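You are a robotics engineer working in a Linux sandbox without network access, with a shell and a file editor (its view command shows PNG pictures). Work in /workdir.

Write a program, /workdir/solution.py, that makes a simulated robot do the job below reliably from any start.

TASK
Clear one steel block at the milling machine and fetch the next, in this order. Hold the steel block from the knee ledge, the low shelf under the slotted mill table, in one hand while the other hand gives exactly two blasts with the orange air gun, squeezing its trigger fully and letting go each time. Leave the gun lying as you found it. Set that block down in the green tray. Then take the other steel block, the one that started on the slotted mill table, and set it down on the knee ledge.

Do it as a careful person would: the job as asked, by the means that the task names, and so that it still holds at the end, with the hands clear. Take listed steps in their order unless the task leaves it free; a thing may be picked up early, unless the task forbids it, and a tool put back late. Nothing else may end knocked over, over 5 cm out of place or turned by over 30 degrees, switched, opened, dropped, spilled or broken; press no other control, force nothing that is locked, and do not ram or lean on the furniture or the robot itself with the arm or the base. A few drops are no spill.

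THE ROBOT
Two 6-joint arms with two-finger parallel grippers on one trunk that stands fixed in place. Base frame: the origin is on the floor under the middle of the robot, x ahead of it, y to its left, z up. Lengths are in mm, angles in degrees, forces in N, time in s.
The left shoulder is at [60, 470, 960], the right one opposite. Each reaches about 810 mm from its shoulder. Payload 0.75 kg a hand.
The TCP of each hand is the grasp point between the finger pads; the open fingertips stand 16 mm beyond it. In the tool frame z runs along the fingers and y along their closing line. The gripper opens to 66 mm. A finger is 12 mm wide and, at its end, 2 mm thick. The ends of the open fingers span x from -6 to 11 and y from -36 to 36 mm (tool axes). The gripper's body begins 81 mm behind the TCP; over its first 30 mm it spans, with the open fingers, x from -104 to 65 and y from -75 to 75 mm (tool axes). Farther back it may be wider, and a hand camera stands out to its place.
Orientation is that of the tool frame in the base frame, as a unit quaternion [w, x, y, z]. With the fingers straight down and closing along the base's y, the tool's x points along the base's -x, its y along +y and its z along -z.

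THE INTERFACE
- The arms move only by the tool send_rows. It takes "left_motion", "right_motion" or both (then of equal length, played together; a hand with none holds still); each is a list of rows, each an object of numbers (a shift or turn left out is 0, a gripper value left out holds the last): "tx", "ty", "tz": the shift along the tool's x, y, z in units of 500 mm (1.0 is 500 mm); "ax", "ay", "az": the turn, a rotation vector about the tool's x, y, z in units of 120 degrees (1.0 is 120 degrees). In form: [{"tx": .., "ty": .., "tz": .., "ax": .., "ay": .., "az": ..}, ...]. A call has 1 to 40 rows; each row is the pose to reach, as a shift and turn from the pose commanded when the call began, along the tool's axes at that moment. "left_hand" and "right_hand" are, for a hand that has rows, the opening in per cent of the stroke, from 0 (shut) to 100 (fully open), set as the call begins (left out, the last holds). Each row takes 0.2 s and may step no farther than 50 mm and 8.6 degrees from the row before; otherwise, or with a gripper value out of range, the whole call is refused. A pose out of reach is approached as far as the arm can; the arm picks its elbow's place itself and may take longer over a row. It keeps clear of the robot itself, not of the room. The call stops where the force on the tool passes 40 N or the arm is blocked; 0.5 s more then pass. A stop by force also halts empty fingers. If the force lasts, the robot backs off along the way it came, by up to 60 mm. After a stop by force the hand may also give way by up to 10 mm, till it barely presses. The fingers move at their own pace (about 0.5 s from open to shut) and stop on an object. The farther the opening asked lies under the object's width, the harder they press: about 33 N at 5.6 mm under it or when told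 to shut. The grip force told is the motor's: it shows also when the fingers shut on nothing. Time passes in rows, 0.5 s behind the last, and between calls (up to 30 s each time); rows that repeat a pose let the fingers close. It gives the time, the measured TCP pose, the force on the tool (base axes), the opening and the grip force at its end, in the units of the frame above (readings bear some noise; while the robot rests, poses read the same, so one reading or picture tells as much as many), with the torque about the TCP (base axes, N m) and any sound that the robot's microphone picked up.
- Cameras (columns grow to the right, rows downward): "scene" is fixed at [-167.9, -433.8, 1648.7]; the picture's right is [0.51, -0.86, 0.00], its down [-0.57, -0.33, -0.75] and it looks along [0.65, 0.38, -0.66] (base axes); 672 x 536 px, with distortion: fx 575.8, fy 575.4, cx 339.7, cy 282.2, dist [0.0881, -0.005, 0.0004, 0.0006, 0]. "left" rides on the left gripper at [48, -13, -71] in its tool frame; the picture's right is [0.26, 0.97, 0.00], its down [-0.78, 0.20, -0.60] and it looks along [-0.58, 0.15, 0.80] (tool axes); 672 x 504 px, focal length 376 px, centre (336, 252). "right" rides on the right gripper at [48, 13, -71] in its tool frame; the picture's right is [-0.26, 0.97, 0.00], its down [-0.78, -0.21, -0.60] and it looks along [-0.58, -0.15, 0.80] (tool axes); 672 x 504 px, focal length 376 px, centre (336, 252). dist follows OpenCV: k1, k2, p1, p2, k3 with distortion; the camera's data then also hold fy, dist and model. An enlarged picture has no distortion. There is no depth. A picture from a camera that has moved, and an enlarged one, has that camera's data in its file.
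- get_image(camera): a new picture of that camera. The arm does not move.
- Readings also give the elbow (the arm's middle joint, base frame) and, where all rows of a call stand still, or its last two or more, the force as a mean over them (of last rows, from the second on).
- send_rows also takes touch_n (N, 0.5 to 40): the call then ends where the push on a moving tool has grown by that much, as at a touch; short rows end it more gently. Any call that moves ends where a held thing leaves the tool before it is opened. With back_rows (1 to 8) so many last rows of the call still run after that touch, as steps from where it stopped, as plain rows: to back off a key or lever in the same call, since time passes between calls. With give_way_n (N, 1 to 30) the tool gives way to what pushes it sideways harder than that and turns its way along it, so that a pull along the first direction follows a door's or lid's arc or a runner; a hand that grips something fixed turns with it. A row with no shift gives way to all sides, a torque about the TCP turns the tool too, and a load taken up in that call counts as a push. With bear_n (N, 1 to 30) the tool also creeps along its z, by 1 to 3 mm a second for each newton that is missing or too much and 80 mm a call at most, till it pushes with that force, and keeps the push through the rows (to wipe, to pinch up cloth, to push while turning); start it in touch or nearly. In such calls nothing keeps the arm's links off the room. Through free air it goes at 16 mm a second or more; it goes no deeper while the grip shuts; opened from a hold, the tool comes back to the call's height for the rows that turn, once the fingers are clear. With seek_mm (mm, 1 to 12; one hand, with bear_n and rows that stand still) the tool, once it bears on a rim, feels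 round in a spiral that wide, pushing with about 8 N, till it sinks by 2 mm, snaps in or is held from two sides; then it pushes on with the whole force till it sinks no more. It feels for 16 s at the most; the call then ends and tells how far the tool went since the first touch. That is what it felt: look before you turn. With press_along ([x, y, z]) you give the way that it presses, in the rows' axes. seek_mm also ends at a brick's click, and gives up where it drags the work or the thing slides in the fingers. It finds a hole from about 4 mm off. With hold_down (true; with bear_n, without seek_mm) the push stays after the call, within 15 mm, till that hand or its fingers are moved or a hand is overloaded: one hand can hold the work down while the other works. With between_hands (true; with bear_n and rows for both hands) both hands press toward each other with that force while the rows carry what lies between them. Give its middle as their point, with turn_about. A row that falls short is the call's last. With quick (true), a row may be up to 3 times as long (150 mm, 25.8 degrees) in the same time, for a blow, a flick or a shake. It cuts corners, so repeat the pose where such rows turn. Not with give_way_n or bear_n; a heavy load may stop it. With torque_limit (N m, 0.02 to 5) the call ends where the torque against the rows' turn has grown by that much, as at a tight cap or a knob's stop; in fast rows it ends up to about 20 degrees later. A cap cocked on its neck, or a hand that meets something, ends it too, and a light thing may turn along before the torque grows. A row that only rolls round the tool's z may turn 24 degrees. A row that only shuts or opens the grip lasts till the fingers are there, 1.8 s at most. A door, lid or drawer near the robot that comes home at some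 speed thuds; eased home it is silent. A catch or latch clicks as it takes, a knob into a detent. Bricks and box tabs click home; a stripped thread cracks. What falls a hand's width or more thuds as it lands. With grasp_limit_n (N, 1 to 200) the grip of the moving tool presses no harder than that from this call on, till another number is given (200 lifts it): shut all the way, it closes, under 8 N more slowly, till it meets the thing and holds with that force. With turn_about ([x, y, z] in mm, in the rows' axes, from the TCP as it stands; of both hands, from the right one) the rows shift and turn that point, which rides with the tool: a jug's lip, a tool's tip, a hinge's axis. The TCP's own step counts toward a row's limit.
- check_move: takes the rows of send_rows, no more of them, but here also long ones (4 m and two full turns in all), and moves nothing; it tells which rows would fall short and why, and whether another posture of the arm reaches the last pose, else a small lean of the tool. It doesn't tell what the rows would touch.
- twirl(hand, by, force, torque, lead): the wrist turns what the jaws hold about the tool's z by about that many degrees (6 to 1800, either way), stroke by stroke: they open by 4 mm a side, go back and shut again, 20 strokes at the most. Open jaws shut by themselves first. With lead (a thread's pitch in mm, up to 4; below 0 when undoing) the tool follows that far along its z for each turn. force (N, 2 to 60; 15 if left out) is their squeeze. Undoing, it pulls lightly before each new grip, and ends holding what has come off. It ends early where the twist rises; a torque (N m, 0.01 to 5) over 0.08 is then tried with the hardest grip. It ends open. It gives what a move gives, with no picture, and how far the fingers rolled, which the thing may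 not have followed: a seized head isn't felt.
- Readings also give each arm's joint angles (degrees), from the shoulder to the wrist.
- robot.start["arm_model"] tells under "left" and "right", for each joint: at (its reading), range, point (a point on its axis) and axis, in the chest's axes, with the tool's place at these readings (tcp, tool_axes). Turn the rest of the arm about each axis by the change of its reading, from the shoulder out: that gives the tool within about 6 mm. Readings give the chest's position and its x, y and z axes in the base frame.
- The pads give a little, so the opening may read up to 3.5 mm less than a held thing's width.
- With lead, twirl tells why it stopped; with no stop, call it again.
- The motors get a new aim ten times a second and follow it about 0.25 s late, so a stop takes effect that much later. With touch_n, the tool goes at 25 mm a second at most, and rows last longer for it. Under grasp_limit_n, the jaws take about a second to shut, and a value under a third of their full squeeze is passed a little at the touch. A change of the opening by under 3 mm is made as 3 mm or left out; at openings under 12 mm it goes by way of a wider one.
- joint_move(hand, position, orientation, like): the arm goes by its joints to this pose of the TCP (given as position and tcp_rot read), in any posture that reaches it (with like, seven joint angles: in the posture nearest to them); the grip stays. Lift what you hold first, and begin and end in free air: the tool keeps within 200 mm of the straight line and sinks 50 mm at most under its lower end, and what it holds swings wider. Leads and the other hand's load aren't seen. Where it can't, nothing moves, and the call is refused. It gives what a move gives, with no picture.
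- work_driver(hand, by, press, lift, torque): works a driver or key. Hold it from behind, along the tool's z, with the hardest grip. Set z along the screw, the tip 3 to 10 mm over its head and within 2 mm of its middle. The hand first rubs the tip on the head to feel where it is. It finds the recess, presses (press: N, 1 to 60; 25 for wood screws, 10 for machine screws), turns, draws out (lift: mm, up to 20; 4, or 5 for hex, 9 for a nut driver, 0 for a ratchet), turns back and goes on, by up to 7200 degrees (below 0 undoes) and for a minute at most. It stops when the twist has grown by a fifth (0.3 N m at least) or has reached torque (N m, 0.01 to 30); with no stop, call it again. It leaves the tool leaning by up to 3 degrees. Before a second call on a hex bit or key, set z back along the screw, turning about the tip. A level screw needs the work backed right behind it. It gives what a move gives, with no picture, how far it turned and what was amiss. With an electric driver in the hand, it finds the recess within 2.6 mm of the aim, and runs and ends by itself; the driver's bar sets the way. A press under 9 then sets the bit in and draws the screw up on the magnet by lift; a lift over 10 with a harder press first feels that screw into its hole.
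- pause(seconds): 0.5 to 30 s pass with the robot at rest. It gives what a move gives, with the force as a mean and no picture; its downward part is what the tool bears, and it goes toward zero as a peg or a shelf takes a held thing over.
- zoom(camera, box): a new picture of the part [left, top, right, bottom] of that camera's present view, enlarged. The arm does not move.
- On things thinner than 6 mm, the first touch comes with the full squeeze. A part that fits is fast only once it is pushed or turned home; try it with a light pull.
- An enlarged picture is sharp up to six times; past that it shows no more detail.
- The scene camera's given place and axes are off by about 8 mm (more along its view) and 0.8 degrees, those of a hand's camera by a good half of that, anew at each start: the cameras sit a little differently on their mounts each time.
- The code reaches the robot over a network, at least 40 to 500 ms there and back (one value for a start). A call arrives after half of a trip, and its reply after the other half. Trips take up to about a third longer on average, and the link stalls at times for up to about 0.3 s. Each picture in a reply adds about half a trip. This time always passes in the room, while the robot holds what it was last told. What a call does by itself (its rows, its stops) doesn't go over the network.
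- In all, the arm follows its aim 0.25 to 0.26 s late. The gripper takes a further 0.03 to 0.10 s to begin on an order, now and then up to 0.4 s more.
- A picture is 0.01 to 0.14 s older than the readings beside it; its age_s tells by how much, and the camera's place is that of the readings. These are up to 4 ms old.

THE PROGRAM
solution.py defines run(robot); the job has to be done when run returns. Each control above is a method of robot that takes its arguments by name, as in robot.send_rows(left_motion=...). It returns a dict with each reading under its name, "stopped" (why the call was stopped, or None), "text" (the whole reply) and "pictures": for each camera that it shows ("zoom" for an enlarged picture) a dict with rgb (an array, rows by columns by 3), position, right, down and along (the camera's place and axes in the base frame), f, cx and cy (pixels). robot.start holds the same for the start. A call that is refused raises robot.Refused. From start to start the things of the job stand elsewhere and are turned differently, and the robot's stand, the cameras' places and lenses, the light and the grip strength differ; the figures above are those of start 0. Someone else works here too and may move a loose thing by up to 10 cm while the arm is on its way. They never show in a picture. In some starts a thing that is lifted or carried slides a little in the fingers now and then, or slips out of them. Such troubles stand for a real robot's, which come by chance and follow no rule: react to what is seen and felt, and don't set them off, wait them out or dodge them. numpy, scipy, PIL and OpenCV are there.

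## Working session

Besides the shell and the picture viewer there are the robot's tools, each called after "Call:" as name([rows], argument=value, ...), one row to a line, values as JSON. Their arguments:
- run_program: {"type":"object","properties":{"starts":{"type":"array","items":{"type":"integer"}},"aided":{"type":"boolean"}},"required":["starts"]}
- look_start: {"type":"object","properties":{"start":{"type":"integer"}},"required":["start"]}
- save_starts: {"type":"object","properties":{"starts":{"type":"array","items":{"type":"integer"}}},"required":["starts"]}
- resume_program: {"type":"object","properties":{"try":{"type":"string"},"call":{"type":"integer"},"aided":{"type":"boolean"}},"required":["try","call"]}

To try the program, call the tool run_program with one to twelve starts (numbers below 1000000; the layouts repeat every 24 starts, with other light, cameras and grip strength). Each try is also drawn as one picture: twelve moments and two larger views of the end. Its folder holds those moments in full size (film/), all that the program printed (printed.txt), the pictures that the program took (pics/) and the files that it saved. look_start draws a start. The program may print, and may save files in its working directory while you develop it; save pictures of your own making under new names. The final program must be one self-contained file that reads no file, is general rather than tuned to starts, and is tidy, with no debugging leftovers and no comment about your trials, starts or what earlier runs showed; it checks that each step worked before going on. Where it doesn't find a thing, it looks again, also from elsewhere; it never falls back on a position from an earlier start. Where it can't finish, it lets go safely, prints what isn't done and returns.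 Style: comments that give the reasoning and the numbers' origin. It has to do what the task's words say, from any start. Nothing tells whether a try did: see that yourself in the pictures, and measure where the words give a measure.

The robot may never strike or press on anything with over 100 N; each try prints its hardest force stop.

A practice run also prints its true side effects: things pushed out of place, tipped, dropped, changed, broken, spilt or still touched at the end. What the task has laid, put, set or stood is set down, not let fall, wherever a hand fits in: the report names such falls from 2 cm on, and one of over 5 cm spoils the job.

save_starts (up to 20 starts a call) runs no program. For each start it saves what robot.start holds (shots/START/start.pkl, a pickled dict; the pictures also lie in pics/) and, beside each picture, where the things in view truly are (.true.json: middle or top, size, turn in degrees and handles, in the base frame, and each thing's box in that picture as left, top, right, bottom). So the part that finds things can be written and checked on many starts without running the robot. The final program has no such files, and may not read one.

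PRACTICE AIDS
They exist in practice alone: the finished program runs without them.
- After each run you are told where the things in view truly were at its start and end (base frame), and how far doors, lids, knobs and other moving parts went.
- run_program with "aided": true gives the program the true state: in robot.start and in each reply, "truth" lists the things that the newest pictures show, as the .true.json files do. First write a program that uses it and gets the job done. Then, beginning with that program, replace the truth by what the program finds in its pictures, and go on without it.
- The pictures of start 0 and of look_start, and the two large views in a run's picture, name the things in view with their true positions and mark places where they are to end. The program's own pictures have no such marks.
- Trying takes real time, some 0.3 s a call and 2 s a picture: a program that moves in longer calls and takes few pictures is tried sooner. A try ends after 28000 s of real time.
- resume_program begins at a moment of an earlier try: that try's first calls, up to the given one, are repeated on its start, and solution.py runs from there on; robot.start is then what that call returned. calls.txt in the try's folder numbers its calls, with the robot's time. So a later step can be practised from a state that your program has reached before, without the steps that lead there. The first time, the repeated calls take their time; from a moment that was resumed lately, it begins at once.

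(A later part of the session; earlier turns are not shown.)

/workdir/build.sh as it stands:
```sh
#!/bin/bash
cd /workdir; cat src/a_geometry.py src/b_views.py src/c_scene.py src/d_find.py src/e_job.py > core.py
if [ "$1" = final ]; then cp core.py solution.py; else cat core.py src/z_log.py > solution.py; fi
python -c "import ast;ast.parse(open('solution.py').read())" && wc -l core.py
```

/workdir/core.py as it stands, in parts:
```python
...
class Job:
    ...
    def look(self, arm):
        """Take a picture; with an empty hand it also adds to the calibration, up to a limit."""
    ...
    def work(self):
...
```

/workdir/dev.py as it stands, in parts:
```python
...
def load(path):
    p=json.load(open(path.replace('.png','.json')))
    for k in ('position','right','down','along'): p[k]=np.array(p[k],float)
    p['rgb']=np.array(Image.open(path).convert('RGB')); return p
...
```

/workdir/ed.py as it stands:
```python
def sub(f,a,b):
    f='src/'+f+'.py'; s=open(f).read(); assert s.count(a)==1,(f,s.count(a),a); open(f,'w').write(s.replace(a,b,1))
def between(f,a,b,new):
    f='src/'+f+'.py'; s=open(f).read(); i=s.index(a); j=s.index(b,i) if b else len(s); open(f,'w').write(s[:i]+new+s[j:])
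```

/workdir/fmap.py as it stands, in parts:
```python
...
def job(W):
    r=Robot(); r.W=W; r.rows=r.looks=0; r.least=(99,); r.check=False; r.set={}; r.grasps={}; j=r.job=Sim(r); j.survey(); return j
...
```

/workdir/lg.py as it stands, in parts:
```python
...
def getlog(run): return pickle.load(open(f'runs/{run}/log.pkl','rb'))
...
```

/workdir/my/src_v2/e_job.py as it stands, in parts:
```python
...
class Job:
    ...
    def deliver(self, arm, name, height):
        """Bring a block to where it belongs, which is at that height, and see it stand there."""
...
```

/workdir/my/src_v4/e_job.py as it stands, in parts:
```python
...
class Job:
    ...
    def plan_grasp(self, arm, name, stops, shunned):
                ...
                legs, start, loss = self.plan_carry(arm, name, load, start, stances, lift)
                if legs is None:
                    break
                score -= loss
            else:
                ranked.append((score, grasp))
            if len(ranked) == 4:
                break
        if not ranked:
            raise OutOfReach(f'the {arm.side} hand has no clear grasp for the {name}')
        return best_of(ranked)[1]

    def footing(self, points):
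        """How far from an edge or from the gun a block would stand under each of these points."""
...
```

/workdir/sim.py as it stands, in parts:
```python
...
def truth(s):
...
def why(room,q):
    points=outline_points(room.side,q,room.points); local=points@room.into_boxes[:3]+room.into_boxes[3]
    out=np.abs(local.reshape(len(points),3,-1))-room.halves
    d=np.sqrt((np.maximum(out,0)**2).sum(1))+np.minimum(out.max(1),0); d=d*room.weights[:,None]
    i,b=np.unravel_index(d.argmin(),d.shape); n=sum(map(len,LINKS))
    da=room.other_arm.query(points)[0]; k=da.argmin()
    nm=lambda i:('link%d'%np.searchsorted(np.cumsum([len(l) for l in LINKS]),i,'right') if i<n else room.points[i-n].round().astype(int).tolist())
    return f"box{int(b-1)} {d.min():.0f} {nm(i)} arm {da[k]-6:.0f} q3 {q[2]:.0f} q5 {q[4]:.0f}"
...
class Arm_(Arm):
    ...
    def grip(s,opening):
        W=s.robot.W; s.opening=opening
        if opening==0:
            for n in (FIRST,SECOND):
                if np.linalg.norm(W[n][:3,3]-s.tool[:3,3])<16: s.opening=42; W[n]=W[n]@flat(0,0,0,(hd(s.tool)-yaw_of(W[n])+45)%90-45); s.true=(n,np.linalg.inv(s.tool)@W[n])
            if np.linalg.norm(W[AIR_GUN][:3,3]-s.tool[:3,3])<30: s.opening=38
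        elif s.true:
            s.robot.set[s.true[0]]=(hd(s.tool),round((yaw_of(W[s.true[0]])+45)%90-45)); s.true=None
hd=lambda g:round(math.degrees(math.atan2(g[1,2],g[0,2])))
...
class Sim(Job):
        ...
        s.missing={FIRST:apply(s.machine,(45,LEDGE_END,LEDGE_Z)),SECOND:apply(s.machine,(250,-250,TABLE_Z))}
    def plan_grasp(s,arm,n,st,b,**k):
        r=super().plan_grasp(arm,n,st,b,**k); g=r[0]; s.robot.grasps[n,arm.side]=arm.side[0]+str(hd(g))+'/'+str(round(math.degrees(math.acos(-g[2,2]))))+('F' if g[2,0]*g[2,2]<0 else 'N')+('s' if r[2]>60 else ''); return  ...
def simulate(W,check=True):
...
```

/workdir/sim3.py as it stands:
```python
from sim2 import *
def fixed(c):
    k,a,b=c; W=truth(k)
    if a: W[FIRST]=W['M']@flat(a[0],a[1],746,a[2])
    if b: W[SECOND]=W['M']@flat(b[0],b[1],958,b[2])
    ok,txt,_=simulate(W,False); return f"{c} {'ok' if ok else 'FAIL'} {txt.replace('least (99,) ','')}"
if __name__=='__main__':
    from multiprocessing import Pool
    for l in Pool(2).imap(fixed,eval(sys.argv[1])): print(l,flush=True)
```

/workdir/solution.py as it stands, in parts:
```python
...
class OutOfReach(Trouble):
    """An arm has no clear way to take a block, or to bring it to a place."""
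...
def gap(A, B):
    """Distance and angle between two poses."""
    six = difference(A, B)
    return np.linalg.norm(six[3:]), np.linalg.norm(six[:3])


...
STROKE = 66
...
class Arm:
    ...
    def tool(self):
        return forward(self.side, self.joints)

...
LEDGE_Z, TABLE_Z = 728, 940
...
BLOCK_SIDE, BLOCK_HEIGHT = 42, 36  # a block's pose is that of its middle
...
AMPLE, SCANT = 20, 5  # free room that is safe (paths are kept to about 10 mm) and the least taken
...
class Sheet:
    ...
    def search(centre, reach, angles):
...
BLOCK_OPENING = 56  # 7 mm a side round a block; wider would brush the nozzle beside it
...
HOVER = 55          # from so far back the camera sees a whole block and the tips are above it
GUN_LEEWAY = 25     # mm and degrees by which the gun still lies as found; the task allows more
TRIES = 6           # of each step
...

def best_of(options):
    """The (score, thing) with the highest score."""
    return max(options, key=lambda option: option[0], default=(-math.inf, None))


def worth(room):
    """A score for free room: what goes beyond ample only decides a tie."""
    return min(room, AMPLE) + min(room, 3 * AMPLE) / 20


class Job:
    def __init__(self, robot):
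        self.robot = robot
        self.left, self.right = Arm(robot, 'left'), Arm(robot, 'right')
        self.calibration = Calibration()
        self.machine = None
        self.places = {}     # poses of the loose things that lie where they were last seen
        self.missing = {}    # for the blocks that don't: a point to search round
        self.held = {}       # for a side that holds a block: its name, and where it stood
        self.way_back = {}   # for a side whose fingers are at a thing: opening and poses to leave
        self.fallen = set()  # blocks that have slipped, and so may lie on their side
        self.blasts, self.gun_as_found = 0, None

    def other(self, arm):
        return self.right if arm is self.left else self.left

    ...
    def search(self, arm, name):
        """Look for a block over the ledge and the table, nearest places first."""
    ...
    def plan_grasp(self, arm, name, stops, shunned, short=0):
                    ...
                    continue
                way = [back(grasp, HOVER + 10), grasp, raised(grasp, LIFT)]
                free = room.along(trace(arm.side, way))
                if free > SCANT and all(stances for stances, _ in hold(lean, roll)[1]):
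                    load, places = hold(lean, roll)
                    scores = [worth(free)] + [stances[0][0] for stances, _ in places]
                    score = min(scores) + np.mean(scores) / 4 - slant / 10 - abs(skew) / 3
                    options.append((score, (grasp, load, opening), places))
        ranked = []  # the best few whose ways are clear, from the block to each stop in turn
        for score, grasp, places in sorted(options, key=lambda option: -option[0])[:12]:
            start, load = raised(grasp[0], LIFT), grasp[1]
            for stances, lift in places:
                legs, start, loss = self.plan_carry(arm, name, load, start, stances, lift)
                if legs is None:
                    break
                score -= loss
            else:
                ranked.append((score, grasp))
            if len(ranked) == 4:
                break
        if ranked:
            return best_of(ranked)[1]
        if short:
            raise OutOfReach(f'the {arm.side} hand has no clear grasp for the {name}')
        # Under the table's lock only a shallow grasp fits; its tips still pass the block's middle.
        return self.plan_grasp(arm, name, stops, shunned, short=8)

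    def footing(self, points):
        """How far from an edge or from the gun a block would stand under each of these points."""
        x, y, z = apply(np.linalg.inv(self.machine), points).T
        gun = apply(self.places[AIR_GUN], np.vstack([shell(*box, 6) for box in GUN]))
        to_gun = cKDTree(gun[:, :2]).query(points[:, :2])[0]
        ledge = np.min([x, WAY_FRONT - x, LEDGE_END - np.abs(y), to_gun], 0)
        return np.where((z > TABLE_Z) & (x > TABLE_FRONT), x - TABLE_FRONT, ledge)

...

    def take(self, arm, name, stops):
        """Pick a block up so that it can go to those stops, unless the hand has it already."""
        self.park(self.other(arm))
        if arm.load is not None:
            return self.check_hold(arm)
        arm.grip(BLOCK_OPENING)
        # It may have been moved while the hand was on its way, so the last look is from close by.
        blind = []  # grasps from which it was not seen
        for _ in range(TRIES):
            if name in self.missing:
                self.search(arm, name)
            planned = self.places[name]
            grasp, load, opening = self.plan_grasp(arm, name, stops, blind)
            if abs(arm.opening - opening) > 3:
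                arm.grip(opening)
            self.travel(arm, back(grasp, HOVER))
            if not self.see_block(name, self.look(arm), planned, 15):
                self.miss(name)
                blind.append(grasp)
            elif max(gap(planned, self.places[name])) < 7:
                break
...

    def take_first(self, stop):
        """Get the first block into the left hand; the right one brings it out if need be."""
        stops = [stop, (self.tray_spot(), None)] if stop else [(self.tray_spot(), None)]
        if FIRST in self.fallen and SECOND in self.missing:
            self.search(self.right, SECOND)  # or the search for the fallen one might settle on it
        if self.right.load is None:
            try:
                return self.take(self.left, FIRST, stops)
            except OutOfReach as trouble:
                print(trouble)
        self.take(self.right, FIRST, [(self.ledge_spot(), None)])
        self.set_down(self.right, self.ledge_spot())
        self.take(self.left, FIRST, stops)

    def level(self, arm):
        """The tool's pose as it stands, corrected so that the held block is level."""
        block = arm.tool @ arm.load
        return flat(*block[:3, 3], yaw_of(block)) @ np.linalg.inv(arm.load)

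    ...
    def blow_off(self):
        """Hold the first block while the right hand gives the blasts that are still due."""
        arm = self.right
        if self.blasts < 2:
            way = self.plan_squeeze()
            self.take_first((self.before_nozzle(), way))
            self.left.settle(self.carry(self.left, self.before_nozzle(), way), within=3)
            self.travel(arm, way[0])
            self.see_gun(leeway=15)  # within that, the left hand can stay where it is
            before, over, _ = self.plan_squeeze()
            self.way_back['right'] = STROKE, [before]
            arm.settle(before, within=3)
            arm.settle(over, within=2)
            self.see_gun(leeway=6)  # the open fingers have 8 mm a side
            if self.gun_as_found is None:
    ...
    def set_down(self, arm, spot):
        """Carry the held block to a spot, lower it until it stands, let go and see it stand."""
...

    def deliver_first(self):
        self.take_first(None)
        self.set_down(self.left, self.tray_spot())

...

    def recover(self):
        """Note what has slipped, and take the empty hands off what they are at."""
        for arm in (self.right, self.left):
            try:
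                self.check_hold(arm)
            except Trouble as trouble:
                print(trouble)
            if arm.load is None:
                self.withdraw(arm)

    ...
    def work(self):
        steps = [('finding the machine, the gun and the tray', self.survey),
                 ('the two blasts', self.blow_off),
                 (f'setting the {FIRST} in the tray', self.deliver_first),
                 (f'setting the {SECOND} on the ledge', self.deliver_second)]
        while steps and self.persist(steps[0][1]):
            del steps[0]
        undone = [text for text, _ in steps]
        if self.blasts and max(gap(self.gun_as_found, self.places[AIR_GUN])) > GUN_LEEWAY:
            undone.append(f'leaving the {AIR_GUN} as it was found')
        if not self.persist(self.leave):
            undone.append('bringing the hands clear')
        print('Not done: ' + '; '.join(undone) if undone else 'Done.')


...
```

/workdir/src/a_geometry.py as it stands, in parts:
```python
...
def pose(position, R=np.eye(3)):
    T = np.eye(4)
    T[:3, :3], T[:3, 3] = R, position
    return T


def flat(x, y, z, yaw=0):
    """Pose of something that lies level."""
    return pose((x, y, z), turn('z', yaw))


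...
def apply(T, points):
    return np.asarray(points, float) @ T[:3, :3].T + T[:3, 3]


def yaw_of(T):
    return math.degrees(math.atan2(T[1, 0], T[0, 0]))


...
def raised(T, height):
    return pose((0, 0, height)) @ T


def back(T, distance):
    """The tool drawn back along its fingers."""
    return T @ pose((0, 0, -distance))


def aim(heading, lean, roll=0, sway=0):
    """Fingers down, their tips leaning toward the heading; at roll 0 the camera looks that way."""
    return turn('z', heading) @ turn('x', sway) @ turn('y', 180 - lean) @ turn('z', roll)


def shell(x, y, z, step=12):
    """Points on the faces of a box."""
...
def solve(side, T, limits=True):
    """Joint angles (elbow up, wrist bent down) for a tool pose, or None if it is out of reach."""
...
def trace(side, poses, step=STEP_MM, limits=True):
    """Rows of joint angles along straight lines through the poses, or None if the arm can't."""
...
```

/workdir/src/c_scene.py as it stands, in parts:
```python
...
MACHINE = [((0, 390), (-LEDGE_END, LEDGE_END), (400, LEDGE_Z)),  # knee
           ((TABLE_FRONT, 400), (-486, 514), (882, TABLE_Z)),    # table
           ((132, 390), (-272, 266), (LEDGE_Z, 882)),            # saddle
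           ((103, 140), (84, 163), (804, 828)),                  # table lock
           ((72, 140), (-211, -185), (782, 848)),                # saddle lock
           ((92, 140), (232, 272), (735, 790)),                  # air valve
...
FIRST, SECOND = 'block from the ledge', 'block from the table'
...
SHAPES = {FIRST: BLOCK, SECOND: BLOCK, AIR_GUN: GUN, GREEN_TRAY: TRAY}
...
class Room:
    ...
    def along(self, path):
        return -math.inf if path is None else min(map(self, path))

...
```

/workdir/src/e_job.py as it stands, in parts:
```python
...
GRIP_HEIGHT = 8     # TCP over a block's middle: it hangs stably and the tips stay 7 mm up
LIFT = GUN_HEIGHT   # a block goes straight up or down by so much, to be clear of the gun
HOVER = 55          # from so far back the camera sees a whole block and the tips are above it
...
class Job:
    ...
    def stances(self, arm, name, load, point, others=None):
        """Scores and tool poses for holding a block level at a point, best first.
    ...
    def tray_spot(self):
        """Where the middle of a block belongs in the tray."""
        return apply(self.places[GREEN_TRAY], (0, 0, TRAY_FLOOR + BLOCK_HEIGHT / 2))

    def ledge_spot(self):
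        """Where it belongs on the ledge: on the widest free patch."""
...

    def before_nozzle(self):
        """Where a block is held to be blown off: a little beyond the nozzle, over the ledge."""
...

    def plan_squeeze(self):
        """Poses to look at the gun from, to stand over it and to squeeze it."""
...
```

Call:
run_program(starts=[306,120])

```text
start 306: the program ran to its end; ended at 380 s after 125 calls; force stops 0; side effects: none; picture: runs/022_start306/film.png
truly, at the start (base frame, mm): half-chamfered steel block middle [400.0, 71.0, 746.0], turned -73.0 degrees; orange air gun trigger middle [417.0, -134.0, 738.0], turned to -0.0 degrees (shut 0.0, open 14.0); green tray top [560.0, 205.0, 942.0], turned -91.0 degrees; raw steel block middle [693.0, -324.0, 958.0], turned -19.0 degrees; mill knee ledge top [400.0, -75.0, 728.0], turned -90.0 degrees; green tray middle [560.0, 205.0, 954.0], turned -90.0 degrees; table lock lever middle [470.0, 65.0, 815.0], turned to 0.0 degrees (shut 0.0, open 70.0); spindle middle [625.0, -70.0, 1168.0], turned to 0.0 degrees (shut 0.0, open 360.0); quill lock lever middle [593.0, -198.0, 1332.0], turned to 0.0 degrees (shut 0.0, open 80.0); saddle lock lever middle [463.0, -272.0, 805.0], turned to 0.0 degrees (shut 0.0, open 70.0); mill table middle [599.0, -46.0, 911.0], slid to 0.0 (shut -60.0, open 60.0); quill middle [625.0, -70.0, 1292.0], slid to -0.0 (shut 0.0, open 60.0); air blow gun middle [402.0, -101.0, 739.0], turned -94.0 degrees
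truly, at the end (base frame, mm): half-chamfered steel block middle [565.0, 205.0, 962.0], turned -91.0 degrees; orange air gun trigger middle [414.0, -138.0, 738.0], turned to -0.0 degrees (shut 0.0, open 14.0); green tray top [560.0, 205.0, 942.0], turned -91.0 degrees; raw steel block middle [672.0, -274.0, 958.0], turned -5.0 degrees; mill knee ledge top [400.0, -75.0, 728.0], turned -90.0 degrees; flat file middle [631.0, -476.0, 947.0], turned -94.0 degrees; left table handwheel middle [558.0, 485.0, 873.0], turned to 0.0 degrees (shut 0.0, open 360.0); green tray middle [560.0, 205.0, 954.0], turned -90.0 degrees; saddle lock lever middle [463.0, -272.0, 805.0], turned to 0.0 degrees (shut 0.0, open 70.0); right table handwheel middle [578.0, -586.0, 858.0], turned to 0.0 degrees (shut 0.0, open 360.0); quill lock lever middle [593.0, -198.0, 1332.0], turned to 0.0 degrees (shut 0.0, open 80.0)
truly, parts that move: orange air gun trigger turns from 0 (shut) to 14 (open) degrees: -0 at the start, -0 to 14 on the way, -0 at the end; table lock lever turns from 0 (shut) to 70 (open) degrees: 0 at the start, 0 to 0 on the way, 0 at the end; spindle turns from 0 (shut) to 360 (open) degrees: 0 at the start, 0 to 0 on the way, 0 at the end; quill lock lever turns from 0 (shut) to 80 (open) degrees: 0 at the start, 0 to 0 on the way, 0 at the end; saddle lock lever turns from 0 (shut) to 70 (open) degrees: 0 at the start, 0 to 0 on the way, 0 at the end; mill table slides from -60 (shut) to 60 (open) mm: 0 at the start, 0 to 0 on the way, 0 at the end; quill slides from 0 (shut) to 60 (open) mm: -0 at the start, -0 to -0 on the way, -0 at the end; left table handwheel turns from 0 (shut) to 360 (open) degrees: 0 at the start, 0 to 0 on the way, 0 at the end
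the right hand has no clear grasp for the block from the table
the left hand has no clear grasp for the block from the table
the right hand has no clear grasp for the block from the table
the left hand has no clear grasp for the block from the table
the right hand has no clear grasp for the block from the table
the left hand has no clear grasp for the block from the table
the right hand has no clear grasp for the block from the table
the left hand has no clear grasp for the block from the table
the right hand has no clear grasp for the block from the table
the left hand has no clear grasp for the block from the table
the right hand has no clear grasp for the block from the table
the left hand has no clear grasp for the block from the table
Not done: setting the block from the table on the ledge

start 120: the program ran to its end; ended at 384 s after 133 calls; force stops 0; side effects: none; picture: runs/022_start120/film.png
truly, at the start (base frame, mm): half-chamfered steel block middle [392.0, 65.0, 746.0], turned -76.0 degrees; orange air gun trigger middle [417.0, -134.0, 738.0], turned to -0.0 degrees (shut 0.0, open 14.0); green tray top [560.0, 206.0, 942.0], turned -91.0 degrees; raw steel block middle [636.0, -374.0, 958.0], turned -77.0 degrees; mill knee ledge top [400.0, -75.0, 728.0], turned -90.0 degrees; spindle middle [625.0, -70.0, 1168.0], turned to 0.0 degrees (shut 0.0, open 360.0); quill lock lever middle [593.0, -198.0, 1332.0], turned to 0.0 degrees (shut 0.0, open 80.0); table lock lever middle [470.0, 65.0, 815.0], turned to 0.0 degrees (shut 0.0, open 70.0); green tray middle [560.0, 206.0, 954.0], turned -90.0 degrees; saddle lock lever middle [463.0, -272.0, 805.0], turned to 0.0 degrees (shut 0.0, open 70.0); quill middle [625.0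, -70.0, 1292.0], slid to -0.0 (shut 0.0, open 60.0); mill table middle [599.0, -46.0, 911.0], slid to 0.0 (shut -60.0, open 60.0); air blow gun middle [402.0, -101.0, 739.0], turned -94.0 degrees; flat file middle [631.0, -476.0, 947.0], turned -94.0 degrees
truly, at the end (base frame, mm): half-chamfered steel block middle [561.0, 210.0, 962.0], turned -100.0 degrees; orange air gun trigger middle [414.0, -137.0, 738.0], turned to -0.0 degrees (shut 0.0, open 14.0); green tray top [560.0, 206.0, 942.0], turned -91.0 degrees; flat file middle [631.0, -476.0, 947.0], turned -94.0 degrees; green tray middle [560.0, 206.0, 954.0], turned -90.0 degrees; saddle lock lever middle [463.0, -272.0, 805.0], turned to 0.0 degrees (shut 0.0, open 70.0); right table handwheel middle [578.0, -586.0, 858.0], turned to 0.0 degrees (shut 0.0, open 360.0); quill lock lever middle [593.0, -198.0, 1332.0], turned to 0.0 degrees (shut 0.0, open 80.0)
truly, parts that move: orange air gun trigger turns from 0 (shut) to 14 (open) degrees: -0 at the start, -0 to 14 on the way, -0 at the end; spindle turns from 0 (shut) to 360 (open) degrees: 0 at the start, 0 to 0 on the way, 0 at the end; quill lock lever turns from 0 (shut) to 80 (open) degrees: 0 at the start, 0 to 0 on the way, 0 at the end; table lock lever turns from 0 (shut) to 70 (open) degrees: 0 at the start, 0 to 0 on the way, 0 at the end; saddle lock lever turns from 0 (shut) to 70 (open) degrees: 0 at the start, 0 to 0 on the way, 0 at the end; quill slides from 0 (shut) to 60 (open) mm: -0 at the start, -0 to -0 on the way, -0 at the end; mill table slides from -60 (shut) to 60 (open) mm: 0 at the start, 0 to 0 on the way, 0 at the end; left table handwheel turns from 0 (shut) to 360 (open) degrees: 0 at the start, 0 to 0 on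 the way, 0 at the end
Done.
```

```bash
cd /workdir && ls runs/022_start306/pics | grep png | tail -8; tail -32 runs/022_start306/calls.txt | tr '\n' ';'; python - <<'E'
from PIL import Image
import glob
fs=sorted(glob.glob('runs/022_start306/pics/*right.png'))[-4:]
W=Image.new('RGB',(672*2,504*2))
for i,f in enumerate(fs): W.paste(Image.open(f),(672*(i%2),504*(i//2)))
W.save('my/f306.png'); print(fs)
E
```

```text
070_right.png
083_right.png
093_left.png
106_left.png
113_right.png
115_right.png
122_right.png
125_right.png
94 292.6 s send_rows;95 301.5 s send_rows;96 302.6 s send_rows;97 302.9 s get_image;98 307.1 s send_rows;99 309.2 s send_rows;100 309.5 s get_image;101 318.5 s send_rows;102 327.4 s send_rows;103 328.5 s send_rows;104 329.9 s pause;105 331.2 s pause;106 332.5 s send_rows;107 337.8 s send_rows;108 339.2 s pause;109 340.5 s pause;110 341.6 s send_rows;111 347.4 s send_rows;112 348.8 s pause;113 350.2 s pause;114 351.2 s send_rows;115 357.2 s send_rows;116 358.7 s pause;117 360.0 s pause;118 361.1 s send_rows;119 367.1 s send_rows;120 368.6 s pause;121 370.0 s pause;122 371.1 s send_rows;123 377.2 s send_rows;124 378.6 s pause;125 380.0 s pause;['runs/022_start306/pics/113_right.png', 'runs/022_start306/pics/115_right.png', 'runs/022_start306/pics/122_right.png', 'runs/022_start306/pics/125_right.png']
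```

View /workdir/my/f306.png

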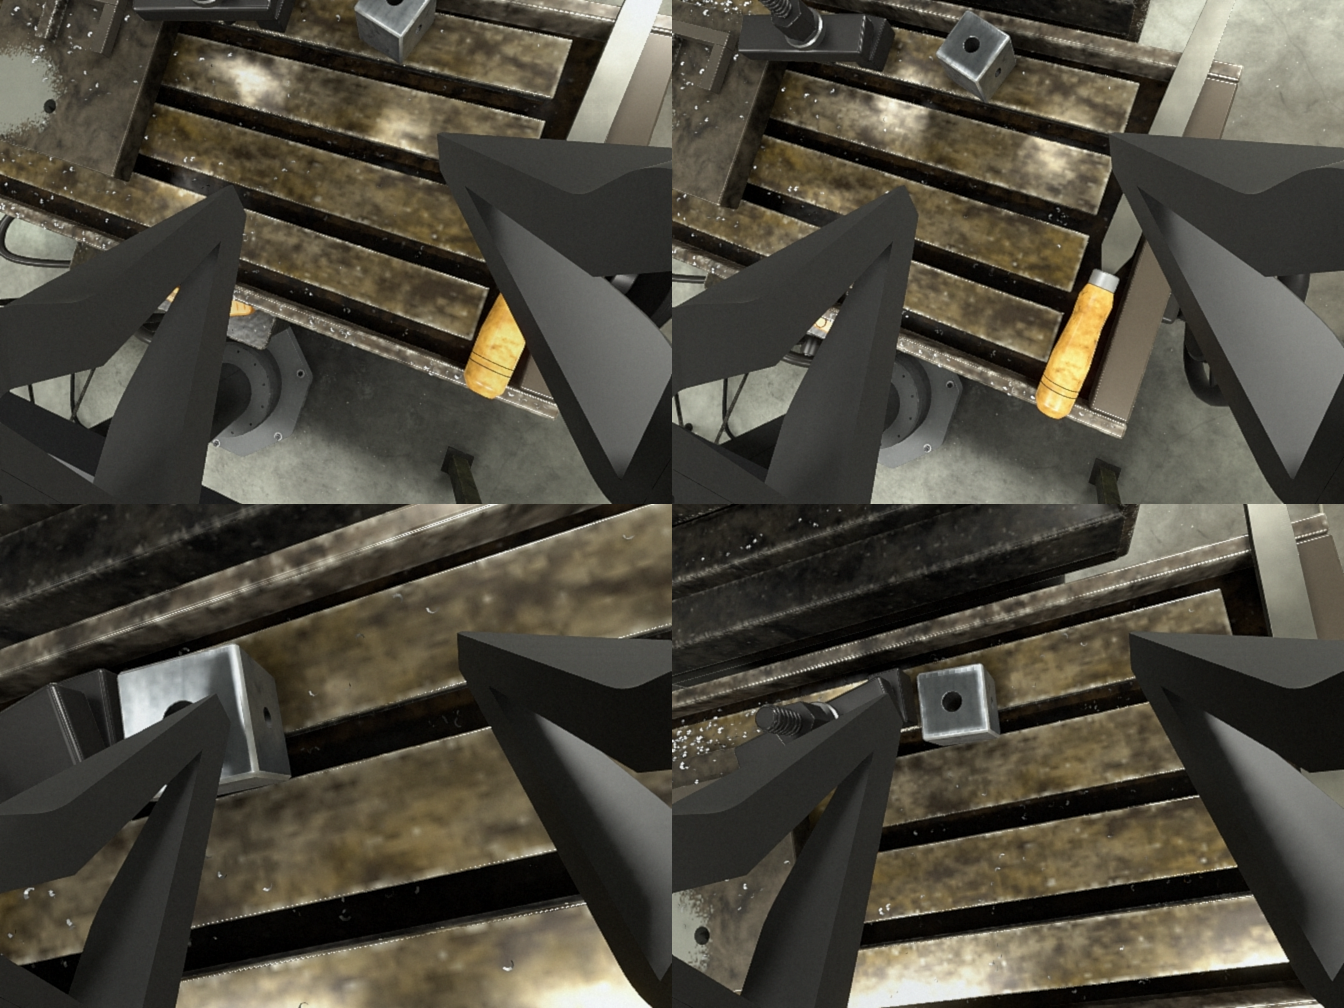

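```bash
cd /workdir && cat > fmap3.py <<'E'
from fmap import *
def best3(j,arm,name,short,fam):
    out=(-99,0,0,0,0,0,'')
    for skew,opening in fam:
        room=j.room(arm,name,opening,close=True)
        for heading,lean,roll in itertools.product(range(skew,skew+360,90),range(15,58,6),(0,180)):
            if (abs(lean-37) if roll else lean+37)>82: continue
            g=j.places[name]@flat(0,0,0,heading)@pose((-short,0,GRIP_HEIGHT),aim(0,lean,roll))
            if solve(arm.side,g) is None: continue
            p=trace(arm.side,[back(g,HOVER+10),g,raised(g,LIFT)])
            f=room.along(p)
            if f>out[0]: out=(round(float(f),1),hd(g),lean,roll,skew,opening,why(room,min(p,key=room)))
    return out
F0=((0,56),(-15,66),(15,66))
if __name__=='__main__':
    W=truth(18); j=job(W); j.places[SECOND]=flat(672,-274,958,-5)
    for short in (0,10,20):
        for fam in (F0[:1],F0[1:],((0,50),)): print(short,best3(j,j.right,SECOND,short,fam))
E
OMP_NUM_THREADS=1 python fmap3.py
```

```text
0 (-6.6, -5, 51, 180, 0, 56, 'box10 -7 [-7, -34, 4] arm 579 q3 73 q5 34')
0 (5.5, 70, 51, 180, -15, 66, 'box13 25 [-111, 21, -117] arm 694 q3 44 q5 70')
0 (-2.0, -5, 39, 180, 0, 50, 'box10 -2 [-10, -34, -8] arm 596 q3 60 q5 49')
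10 (-5.7, -5, 33, 180, 0, 56, 'box10 -6 [12, -34, 4] arm 601 q3 55 q5 57')
10 (-1.3, 70, 51, 180, -15, 66, 'box13 -1 [-111, 21, -117] arm 714 q3 51 q5 69')
10 (-0.3, -5, 51, 180, 0, 50, 'box10 -0 [-7, -31, 4] arm 571 q3 74 q5 36')
20 (-5.4, -5, 45, 0, 0, 56, 'box10 -5 [-7, 34, 4] arm 576 q3 73 q5 39')
20 (8.1, 10, 33, 0, 15, 66, 'box10 8 [-4, 33, 16] arm 624 q3 64 q5 50')
20 (0.4, -5, 45, 180, 0, 50, 'box10 0 [12, -31, 4] arm 576 q3 73 q5 39')
```

```bash
cd /workdir && cat lg.py | head -60; cat > clampv.py <<'E'
from lg import *
from PIL import Image
out=[]
for run in ('017_start208','017_start210','016_start127'):
    L=getlog(run); M=L['machine']; V=L['views']
    c=apply(M,(325,-140,960))
    def q(v):
        s=apply(np.linalg.inv(v['camera']),c)@v['K'].T; u=s[:2]/s[2]
        return np.linalg.norm(v['camera'][:3,3]-c)+(0 if 60<u[0]<612 and 40<u[1]<200 else 999)
    v=min(V,key=q); print(run,q(v),apply(np.linalg.inv(M),v['camera'][:3,3]).round())
    row=[]
    for z in (940,962,980):
        y,x=np.meshgrid(np.arange(-30,-230,-.5),np.arange(400,250,-.5))
        P=apply(M,np.dstack([x,y,0*x+z])); s=apply(np.linalg.inv(v['camera']),P)@v['K'].T
        im=cv2.remap((255*(v['rgb']/255)**.6).astype(np.uint8),(s[...,:2]/s[...,2:]).astype(np.float32),None,cv2.INTER_LINEAR)
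        for (x0,x1),(y0,y1),_ in MACHINE[8:12]: cv2.rectangle(im,(int((-30-y1)*2),int((400-x1)*2)),(int((-30-y0)*2),int((400-x0)*2)),(255,0,0),1)
        row.append(im)
    out.append(np.hstack(row))
Image.fromarray(np.vstack(out)).save('my/clamp.png')
E
OMP_NUM_THREADS=1 python clampv.py
```

```text
import pickle,sys
from dev import *
exec(open('core.py').read())
def getlog(run): return pickle.load(open(f'runs/{run}/log.pkl','rb'))
def show(run,out,sel=None,cols=6,scale=0.45):
    L=getlog(run); ims=[]
    for k,v in enumerate(L['views']):
        if sel is not None and k not in sel: continue
        im=Image.fromarray((255*(v['rgb']/255.)**0.75).astype(np.uint8)); ImageDraw.Draw(im).text((5,5),str(k),fill='yellow',font_size=40); ims.append(im)
    montage(ims,cols,out,scale)
def calls(run,a=0,b=None):
    for i,(n,k,r) in list(enumerate(getlog(run)['calls']))[a:b]:
        h='left' if 'left_motion' in k or k.get('hand')=='left' or k.get('camera')=='left' else 'right'
        if n in('get_image','pause'): print(i,n,h if n!='pause' else (r['left_gripper_width'],r['right_gripper_width'])); continue
        heard=[l for l in r['text'].split('\n') if 'heard' in l]
        print(i,n[:4],h[0],len(k.get(h+'_motion',[])),k.get(h+'_hand',''),'t',r['t'],r[h+'_position'],'F',r[h+'_force'],'w',r[h+'_gripper_width'],*heard,(r['stopped'] or '')[:60])
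def joints(run):
    cmd={}; last={}; out=[]
    for i,(n,k,r) in enumerate(getlog(run)['calls']):
        if n=='get_image': continue
        h='left' if 'left_motion' in k or k.get('hand')=='left' else 'right'
        if n=='joint_move': cmd[h]=pose(k['position'],Rotation.from_quat(np.roll(k['orientation'],-1)).as_matrix())
        elif n=='send_rows':
            w=k[h+'_motion'][-1]; cmd[h]=cmd[h]@nudge(np.array([w[a] for a in ('ax','ay','az','tx','ty','tz')])*np.repeat([120,500],3))
        else: continue
        T=pose(r[h+'_position'],Rotation.from_quat(np.roll(r[h+'_tcp_rot'],-1)).as_matrix())
        if r['stopped']: cmd[h]=T
        q=np.delete(r[h+'_joint angles'],2)*SIGNS[h]; qc=solve(h,cmd[h])
        if qc is not None and h in last: out.append((i,h,q,q-last[h],q-qc,r[h+'_finger_force']>10,gap(T,forward(h,q))))
        last[h]=q
    return out
def views(run):
    out=[]
    for d in getlog(run)['views']:
        v=View.__new__(View); v.__dict__.update(d)
        if not hasattr(v,'free'):
            riders=[finger_corners(v.opening,s) for s in (-1,1)]
            if v.load is not None: riders.append(apply(v.load,shell((-24,24),(-24,24),(-22,22),48)))
            hidden=np.zeros(v.rgb.shape[:2],np.uint8)
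            for c in riders: cv2.fillConvexPoly(hidden,cv2.convexHull(v.pixels(apply(v.camera@np.linalg.inv(v.mount),c)).astype(np.int32)),1)
            v.free=1-cv2.dilate(hidden,np.ones((25,25),np.uint8))
        out.append(v)
    return out
def events(run):
    L=getlog(run)
    for n,c,name,q,T,truth in L['ev']:
        near=''
        if n=='find_block':
            ts=[t for k,t in truth.items() if 'block' in k]
            if ts:
                t=min(ts,key=lambda t:np.linalg.norm(np.array(t['centre'])-T[:3,3])); near=f"err {(T[:3,3]-t['centre']).round(1)} {(yaw_of(T)-t['yaw']+45)%90-45:.1f}"
        print(' ',c,n[5:],name,round(q,2),T[:3,3].round(1),round(yaw_of(T),1),near)
017_start208 1157.363883206666 [ 254. -214. 1080.]
017_start210 375.586852818663 [ 204. -374. 1228.]
016_start127 1159.9303243436823 [ 242. -204. 1082.]
```

View /workdir/my/clamp.png

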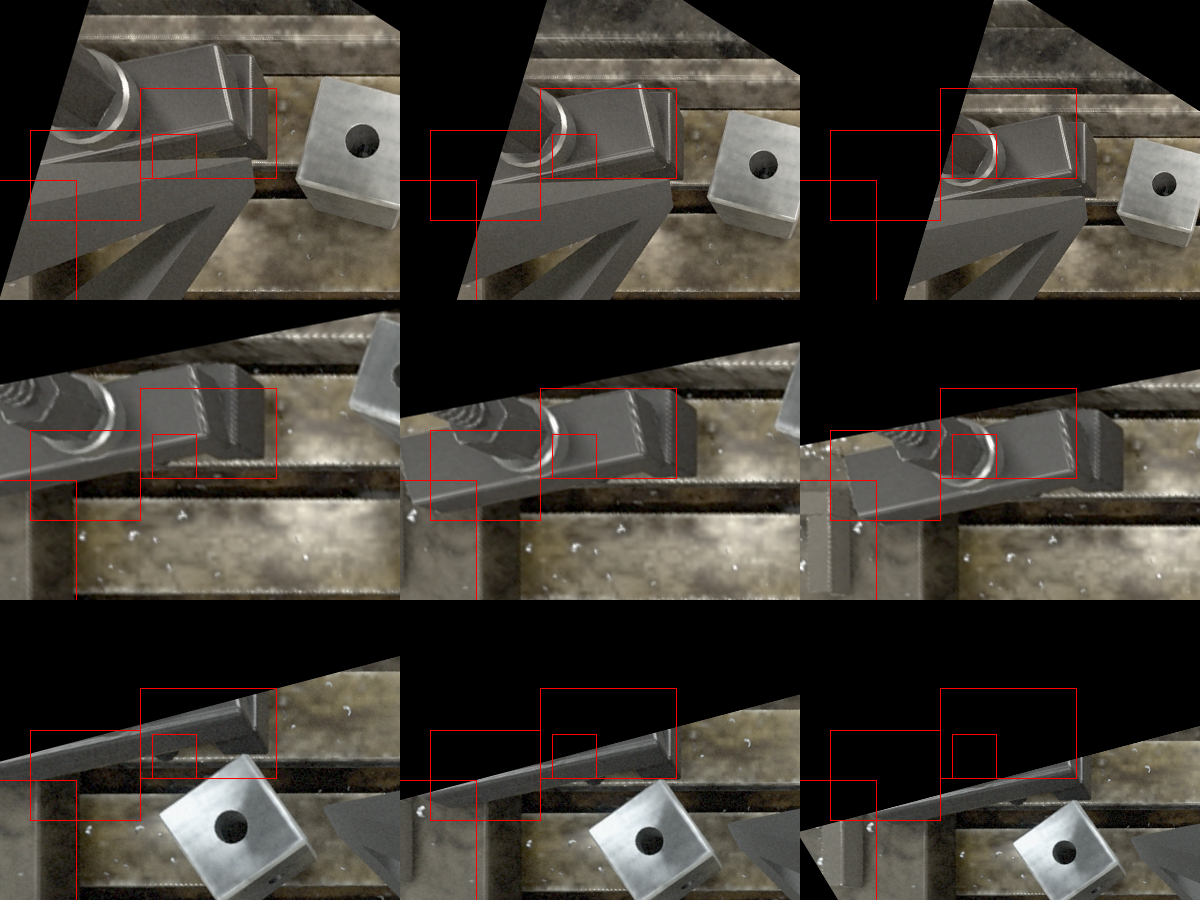

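```bash
cd /workdir && cat > fmap4.py <<'E'
from fmap import *
import pickle
def free2(W,n,T):
    M=np.linalg.inv(W['M']); P=apply(T,shell((-21,21),(-21,21),(-14,18),4))
    for name in W:
        if name==n: continue
        X=apply(np.linalg.inv(W[name]),P)
        if any(((X>np.array(b)[:,0]-1)&(X<np.array(b)[:,1]+1)).all(1).any() for b in (MACHINE if name=='M' else SHAPES[name])): return False
    x,y,z=apply(M,T[:3,3])
    return (15<x<95 and abs(y)<158) if z<900 else (120<x<365 and y>-380)
TR={k:truth(k) for k in range(24)}
def case2(k):
    rng=np.random.default_rng(k); W=dict(TR[k%24])
    for n in (FIRST,SECOND):
        for _ in range(3000):
            a=rng.uniform(0,7); d=rng.uniform(25,100); T=flat(*(W[n][:3,3]+[d*np.cos(a),d*np.sin(a),0]),yaw_of(W[n])+rng.uniform(-25,25))
            if free2(W,n,T): W[n]=T; break
    return W
def at(heading,lean,roll,short=0,side=0,high=GRIP_HEIGHT): return flat(0,0,0,heading)@pose((-short,side,high),aim(0,lean,roll))
VALID={}
def valid(j,arm,n):
    key=(n,*j.machine[:2,3])
    if key not in VALID:
        stops=[(j.before_nozzle(),j.plan_squeeze()),(j.tray_spot(),None)] if n==FIRST else [(j.ledge_spot(),None)]
        VALID[key]=[(l,r) for l in range(15,58,6) for r in (0,180) if (abs(l-37) if r else l+37)<=82 and all(j.stances(arm,n,np.linalg.inv(at(0,l,r)),p,o) for p,o in stops)]
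        print(key,VALID[key],flush=True)
    return VALID[key]
ALL=[(l,r) for l in range(15,58,6) for r in (0,180) if (abs(l-37) if r else l+37)<=82]
def score(j,arm,n,fam,holds,enough=10):
    skew,opening,short,side,high=fam; room=j.room(arm,n,opening,close=True); out=-99
    for h in range(skew,skew+360,90):
        for l,r in holds:
            g=j.places[n]@at(h,l,r,short,side,high); q=solve(arm.side,g)
            if q is None or room(q)<out: continue
            out=max(out,room.along(trace(arm.side,[back(g,HOVER+10),g,raised(g,LIFT)])))
            if out>enough: return out
    return out
FIRM=[(0,56,0,0,8),(-15,66,0,0,8),(15,66,0,0,8)]
def f(k):
    W=case2(k); j=job(W); res=[]
    for n,arm in ((FIRST,j.left),(SECOND,j.right)):
        holds=valid(j,arm,n); j.places[n]=W[n]; b=-99
        for fam in FIRM:
            b=max(b,score(j,arm,n,fam,holds))
            if b>10: break
        del j.places[n]; res.append(b)
    return res
if __name__=='__main__':
    from multiprocessing import Pool
    R=np.array(Pool(2).map(f,range(int(sys.argv[1])),chunksize=50)); np.save('my/firm.npy',R)
    print((R<=5).mean(0),(R<=7).mean(0),(R<=10).mean(0))
E
time OMP_NUM_THREADS=1 timeout 575 python fmap4.py 2400 | sort -u
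```

```text
('block from the ledge', np.float64(350.0), np.float64(-124.0)) [(21, 180), (27, 0), (27, 180), (33, 0), (33, 180), (39, 0), (39, 180), (45, 0), (45, 180), (51, 180), (57, 180)]
('block from the ledge', np.float64(350.0), np.float64(-174.0)) [(21, 180), (27, 0), (27, 180), (33, 0), (33, 180), (39, 0), (39, 180), (45, 0), (45, 180), (51, 180), (57, 180)]
('block from the ledge', np.float64(350.0), np.float64(-74.0)) [(21, 180), (27, 0), (27, 180), (33, 0), (33, 180), (39, 0), (39, 180), (45, 0), (45, 180), (51, 180), (57, 180)]
('block from the ledge', np.float64(400.0), np.float64(-124.0)) [(27, 0), (27, 180), (33, 0), (33, 180), (39, 0), (39, 180), (45, 0), (45, 180), (51, 180), (57, 180)]
('block from the table', np.float64(350.0), np.float64(-124.0)) [(15, 180), (21, 0), (21, 180), (27, 0), (27, 180), (33, 0), (33, 180), (39, 0), (39, 180), (45, 0), (45, 180), (51, 180)]
('block from the table', np.float64(350.0), np.float64(-174.0)) [(15, 180), (21, 0), (21, 180), (27, 0), (27, 180), (33, 0), (33, 180), (39, 0), (39, 180), (45, 0), (45, 180), (51, 180)]
('block from the table', np.float64(350.0), np.float64(-74.0)) [(15, 180), (21, 0), (21, 180), (27, 0), (27, 180), (33, 0), (33, 180), (39, 0), (39, 180), (45, 0), (45, 180), (51, 180)]
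('block from the table', np.float64(400.0), np.float64(-124.0)) [(15, 180), (21, 0), (21, 180), (27, 0), (27, 180), (33, 0), (33, 180), (39, 0), (39, 180), (45, 0), (45, 180), (51, 180)]
[0.06791667 0.02      ] [0.09041667 0.03833333] [0.14541667 0.055     ]
real	1m18.663s
user	2m34.876s
sys	0m0.098s
```

```bash
cd /workdir && cat > fmap5.py <<'E'
from fmap4 import *
FAM=[(sk,op,sh,sd,hi) for sh,hi in ((0,8),(10,8),(20,8),(10,14)) for sk,op,sd in ((0,56,0),(0,50,0),(-15,66,0),(15,66,0),(-15,60,0),(15,60,0),(-25,66,0),(25,66,0))]
def g(c):
    k,i=c; W=case2(k); j=job(W); n,arm=((FIRST,j.left),(SECOND,j.right))[i]; j.places[n]=W[n]
    return [score(j,arm,n,fam,ALL) for fam in FAM]
if __name__=='__main__':
    R=np.load('my/firm.npy'); from multiprocessing import Pool
    C=[(k,0) for k in np.flatnonzero(R[:,0]<=7)[:110]]+[(k,1) for k in np.flatnonzero(R[:,1]<=7)]
    S=np.array(Pool(2).map(g,C,chunksize=4)); pickle.dump((C,FAM,S),open('my/fam.pkl','wb'))
E
time OMP_NUM_THREADS=1 timeout 575 python fmap5.py; cat > fmap6.py <<'E'
import pickle,numpy as np
C,FAM,S=pickle.load(open('my/fam.pkl','rb')); isB=np.array([c[1] for c in C])==1
def left(sel,t=7): ok=(S[:,[FAM.index(f) for f in sel]]>t).any(1); return int((~ok&~isB).sum()),int((~ok&isB).sum())
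print((~isB).sum(),isB.sum(),'all',left(FAM),left(FAM,5))
for name,sel in dict(s10=lambda f:f[2] in(0,10) and f[4]==8 and f[:2] in((0,56),(-15,66),(15,66)),
  s20=lambda f:f[4]==8 and f[:2] in((0,56),(-15,66),(15,66)),
  only20=lambda f:f[2] in (0,20) and f[4]==8 and f[:2] in((0,56),(-15,66),(15,66)),
  narrow10=lambda f:f[2]<20 and f[4]==8 and f[:2] in((0,50),(-15,60),(15,60)),
  narrow20=lambda f:f[4]==8 and f[:2] in((0,50),(-15,60),(15,60)),
  wide20=lambda f:f[4]==8 and f[:2] in((0,50),(-15,60),(15,60),(-25,66),(25,66)),
  w20b=lambda f:f[4]==8 and f[:2] in((0,56),(-15,66),(15,66),(-25,66),(25,66)),
  high=lambda f:f[2]<20 and f[:2] in((0,56),(-15,66),(15,66))).items():
    s=[f for f in FAM if sel(f)]; print(name,len(s),left(s),left(s,5))
E
python fmap6.py
```

```text
110 92 all (5, 13) (3, 6)
s10 6 (43, 60) (35, 26)
s20 9 (30, 38) (22, 17)
only20 6 (31, 40) (23, 18)
narrow10 6 (42, 45) (32, 18)
narrow20 9 (27, 29) (18, 14)
wide20 15 (6, 13) (4, 7)
w20b 15 (6, 13) (4, 7)
high 9 (42, 48) (33, 21)
real	1m17.915s
user	2m34.063s
sys	0m0.090s
```

```bash
cd /workdir && python - <<'E'
from ed import *
sub('e_job','''GUN_LEEWAY = 25 ''','''GUN_LEEWAY = 25 ''')
sub('e_job','''

def best_of(options):''','''
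# Kinds of grasp: (skew, opening, mm short of the block's middle). Closing fingers square a block
# up, so wide open they may come in askew. The tight kinds serve beside the clamp or under the
# table's lock, only to bring a block into the open; at 20 mm the tips still have 12 mm of it.
FIRM = [(0, BLOCK_OPENING, 0), (-15, STROKE, 0), (15, STROKE, 0)]
TIGHT = [(skew, opening, short) for skew, opening, _ in FIRM for short in (10, 20)] + \\
        [(skew, STROKE, short) for skew in (-25, 25) for short in (0, 10)]
OPEN_TABLE = (230, -270, TABLE_Z + BLOCK_HEIGHT / 2)  # midway between the clamp and the file


def best_of(options):''')
sub('e_job','''        self.blasts, self.gun_as_found = 0, None
''','''        self.detours = []    # hands and spots still to try for a block that is in a tight place
        self.blasts, self.gun_as_found = 0, None
''')
between('e_job','    def plan_grasp(','        ranked = []','''    def plan_grasp(self, arm, name, stops, kinds, shunned):
        """Tool pose, load and opening of the grasp with the most room, there and at the stops.

        A stop is a point, with the other hand's poses if the block is only to be held there.
        """
        @functools.cache
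        def hold(short, lean, roll):
            load = np.linalg.inv(pose((-short, 0, GRIP_HEIGHT), aim(0, lean, roll)))
            return load, [(self.stances(arm, name, load, point, others), 0 if others else LIFT)
                          for point, others in stops]

        options = []
        for skew, opening, short in kinds:
            room = self.room(arm, name, opening, close=True)
            headings = range(skew, skew + 360, 90)
            for heading, lean, roll in itertools.product(headings, range(15, 58, 6), (0, 180)):
                grasp = (self.places[name] @ flat(0, 0, 0, heading)
                         @ pose((-short, 0, GRIP_HEIGHT), aim(0, lean, roll)))
                # The camera is tilted by 37 degrees; beyond 82 from the plumb it sees no top face.
                slant = abs(lean - 37) if roll else lean + 37
                if slant > 82 or any(max(gap(grasp, other)) < 10 for other in shunned):
                    continue
                way = [back(grasp, HOVER + 10), grasp, raised(grasp, LIFT)]
                free = room.along(trace(arm.side, way))
                if free > SCANT and all(stances for stances, _ in hold(short, lean, roll)[1]):
                    load, places = hold(short, lean, roll)
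                    scores = [worth(free)] + [stances[0][0] for stances, _ in places]
                    score = min(scores) + np.mean(scores) / 4 - slant / 10 - (abs(skew) + short) / 3
                    options.append((score, (grasp, load, opening), places))
''')
between('e_job','        if ranked:\n','    def footing(','''        if not ranked:
            raise OutOfReach(f'the {arm.side} hand has no clear grasp for the {name}')
        return best_of(ranked)[1]

''')
sub('e_job','def take(self, arm, name, stops):','def take(self, arm, name, stops, kinds):')
sub('e_job','self.plan_grasp(arm, name, stops, blind)','self.plan_grasp(arm, name, stops, kinds, blind)')
between('e_job','    def take_first(','    def level(','''    def fetch(self, arm, name, stops):
        """Get a block firmly into a hand; from a tight place it is first set in the open."""
        if FIRST in self.fallen and FIRST in self.missing and SECOND in self.missing:
            self.search(self.right, SECOND)  # or the search for the fallen one might settle on it
        if not self.detours:
            try:
                return self.take(arm, name, stops, FIRM)
            except OutOfReach as trouble:
                print(trouble)
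            self.detours = [(arm, self.ledge_spot()), (self.other(arm), self.ledge_spot())]
            if self.places[name][2, 3] > TABLE_Z:
                self.detours.insert(0, (arm, apply(self.machine, OPEN_TABLE)))
        helper, spot = self.detours[0]
        try:
            self.take(helper, name, [(spot, None)], FIRM + TIGHT)
        except OutOfReach:
            del self.detours[0]
            raise
        self.set_down(helper, spot)
        self.detours = []
        self.take(arm, name, stops, FIRM)

''')
sub('e_job','''            self.take_first((self.before_nozzle(), way))
''','''            self.fetch(self.left, FIRST, [(self.before_nozzle(), way), (self.tray_spot(), None)])
''')
between('e_job','    def deliver_first(','    def recover(','''    def deliver(self, arm, name, spot):
        self.fetch(arm, name, [(spot, None)])
        self.set_down(arm, spot)

''')
sub('e_job','''                 (f'setting the {FIRST} in the tray', self.deliver_first),
                 (f'setting the {SECOND} on the ledge', self.deliver_second)]
''','''                 (f'setting the {FIRST} in the tray',
                  lambda: self.deliver(self.left, FIRST, self.tray_spot())),
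                 (f'setting the {SECOND} on the ledge',
                  lambda: self.deliver(self.right, SECOND, self.ledge_spot()))]
''')
E
./build.sh final; awk 'length>100' solution.py
python - <<'E'
s=open('/workdir/sim.py').read()
s=s.replace("def plan_grasp(s,arm,n,st,b,**k):","def plan_grasp(s,arm,n,st,kinds,b):").replace("r=super().plan_grasp(arm,n,st,b,**k); g=r[0]; s.robot.grasps[n,arm.side]=","r=super().plan_grasp(arm,n,st,kinds,b); g=r[0]; s.robot.grasps[n,arm.side,len(kinds)]=str(round(np.linalg.inv(r[1])[0,3]))+str(round((hd(g)-yaw_of(s.places[n])+45)%90-45)).join('()')+")
s=s.replace("s.tool[:3,3])<16:","s.tool[:3,3])<26:")
open('/workdir/sim.py','w').write(s)
E
OMP_NUM_THREADS=1 timeout 575 python sim3.py "[(18,None,(322,-200,-5)),(2,(79,124,39),(349,-200,61)),(0,(89,85,21),(356,-224,68)),(1,(92,76,37),(281,-128,70)),(0,(70,-145,10),None),(0,(84,59,3),None)]" | cut -c1-330
```

```text
1317 core.py
(18, None, (322, -200, -5)) ok 426 10 cpu 80 q3 44 bad [2, 6] 0(0)l17/39F 0(-15)r70/51Fs set [0, 70] []
(2, (79, 124, 39), (349, -200, 61)) ok 457 13 cpu 86 q3 43 bad [5, 6] 0(-15)l24/51Fs -10(-15)r46/39Fs 0(0)r20/39F set [0, 70] ['the right hand has no clear grasp for the blo']
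(0, (89, 85, 21), (356, -224, 68)) ok 534 13 cpu 75 q3 58 bad [6, 6] 0(-15)l6/45Fs 0(25)r3/45Fs 0(0)r-10/45F set [0, 20] ['the right hand has no clear grasp for the blo']
(1, (92, 76, 37), (281, -128, 70)) ok 794 14 cpu 135 q3 61 bad [15, 2] 0(0)r37/51F 0(0)l-80/45N -10(25)r5/45Fs 0(0)r-20/33F set [-60, 20] ['the left hand has no clear grasp for the bloc', 'the right hand has no clear grasp for the blo']
(0, (70, -145, 10), None) ok 806 15 cpu 171 q3 60 bad [18, 6] 0(25)r-55/45Fs 0(0)l20/33F 0(-15)r-2/45Fs set [-10, 20] ['the left hand has no clear grasp for the bloc']
(0, (84, 59, 3), None) ok 485 10 cpu 74 q3 60 bad [7, 6] 0(0)l3/45F 0(-15)r-2/45Fs set [0, 20] []
```

```bash
cd /workdir && cat > my/z_tight.py <<'E'

class Tight(Job):
    """Test build: takes each block several times with the tight kinds of grasp."""
    def fetch(s,arm,name,stops):
        while s.todo[name]:
            kind=s.todo[name].pop(0)
            spot=s.ledge_spot() if name==FIRST else apply(s.machine,OPEN_TABLE)
            try:
                s.take(arm,name,[(spot,None)],[kind]); w=arm.opening; lean=math.degrees(math.acos(-arm.tool[2,2]))
                v=s.look(arm); s.set_down(arm,spot)
                print(name[-5:],kind,'lean %.0f w %.1f->%.1f'%(lean,w,s.w),'off',(s.places[name][:2,3]-spot[:2]).round())
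            except Trouble as t:
                print(name[-5:],kind,'w',arm.opening,t); s.recover()
                if arm.load is not None: s.set_down(arm,spot)
        super().fetch(arm,name,stops)
    def check_hold(s,arm):
        try: super().check_hold(arm)
        finally: s.w=arm.opening
def run(robot):
    j=Tight(robot); j.todo={FIRST:list(TIGHT),SECOND:list(TIGHT)}; j.work()
E
cat core.py my/z_tight.py > solution.py
```

```text
(no output)
```

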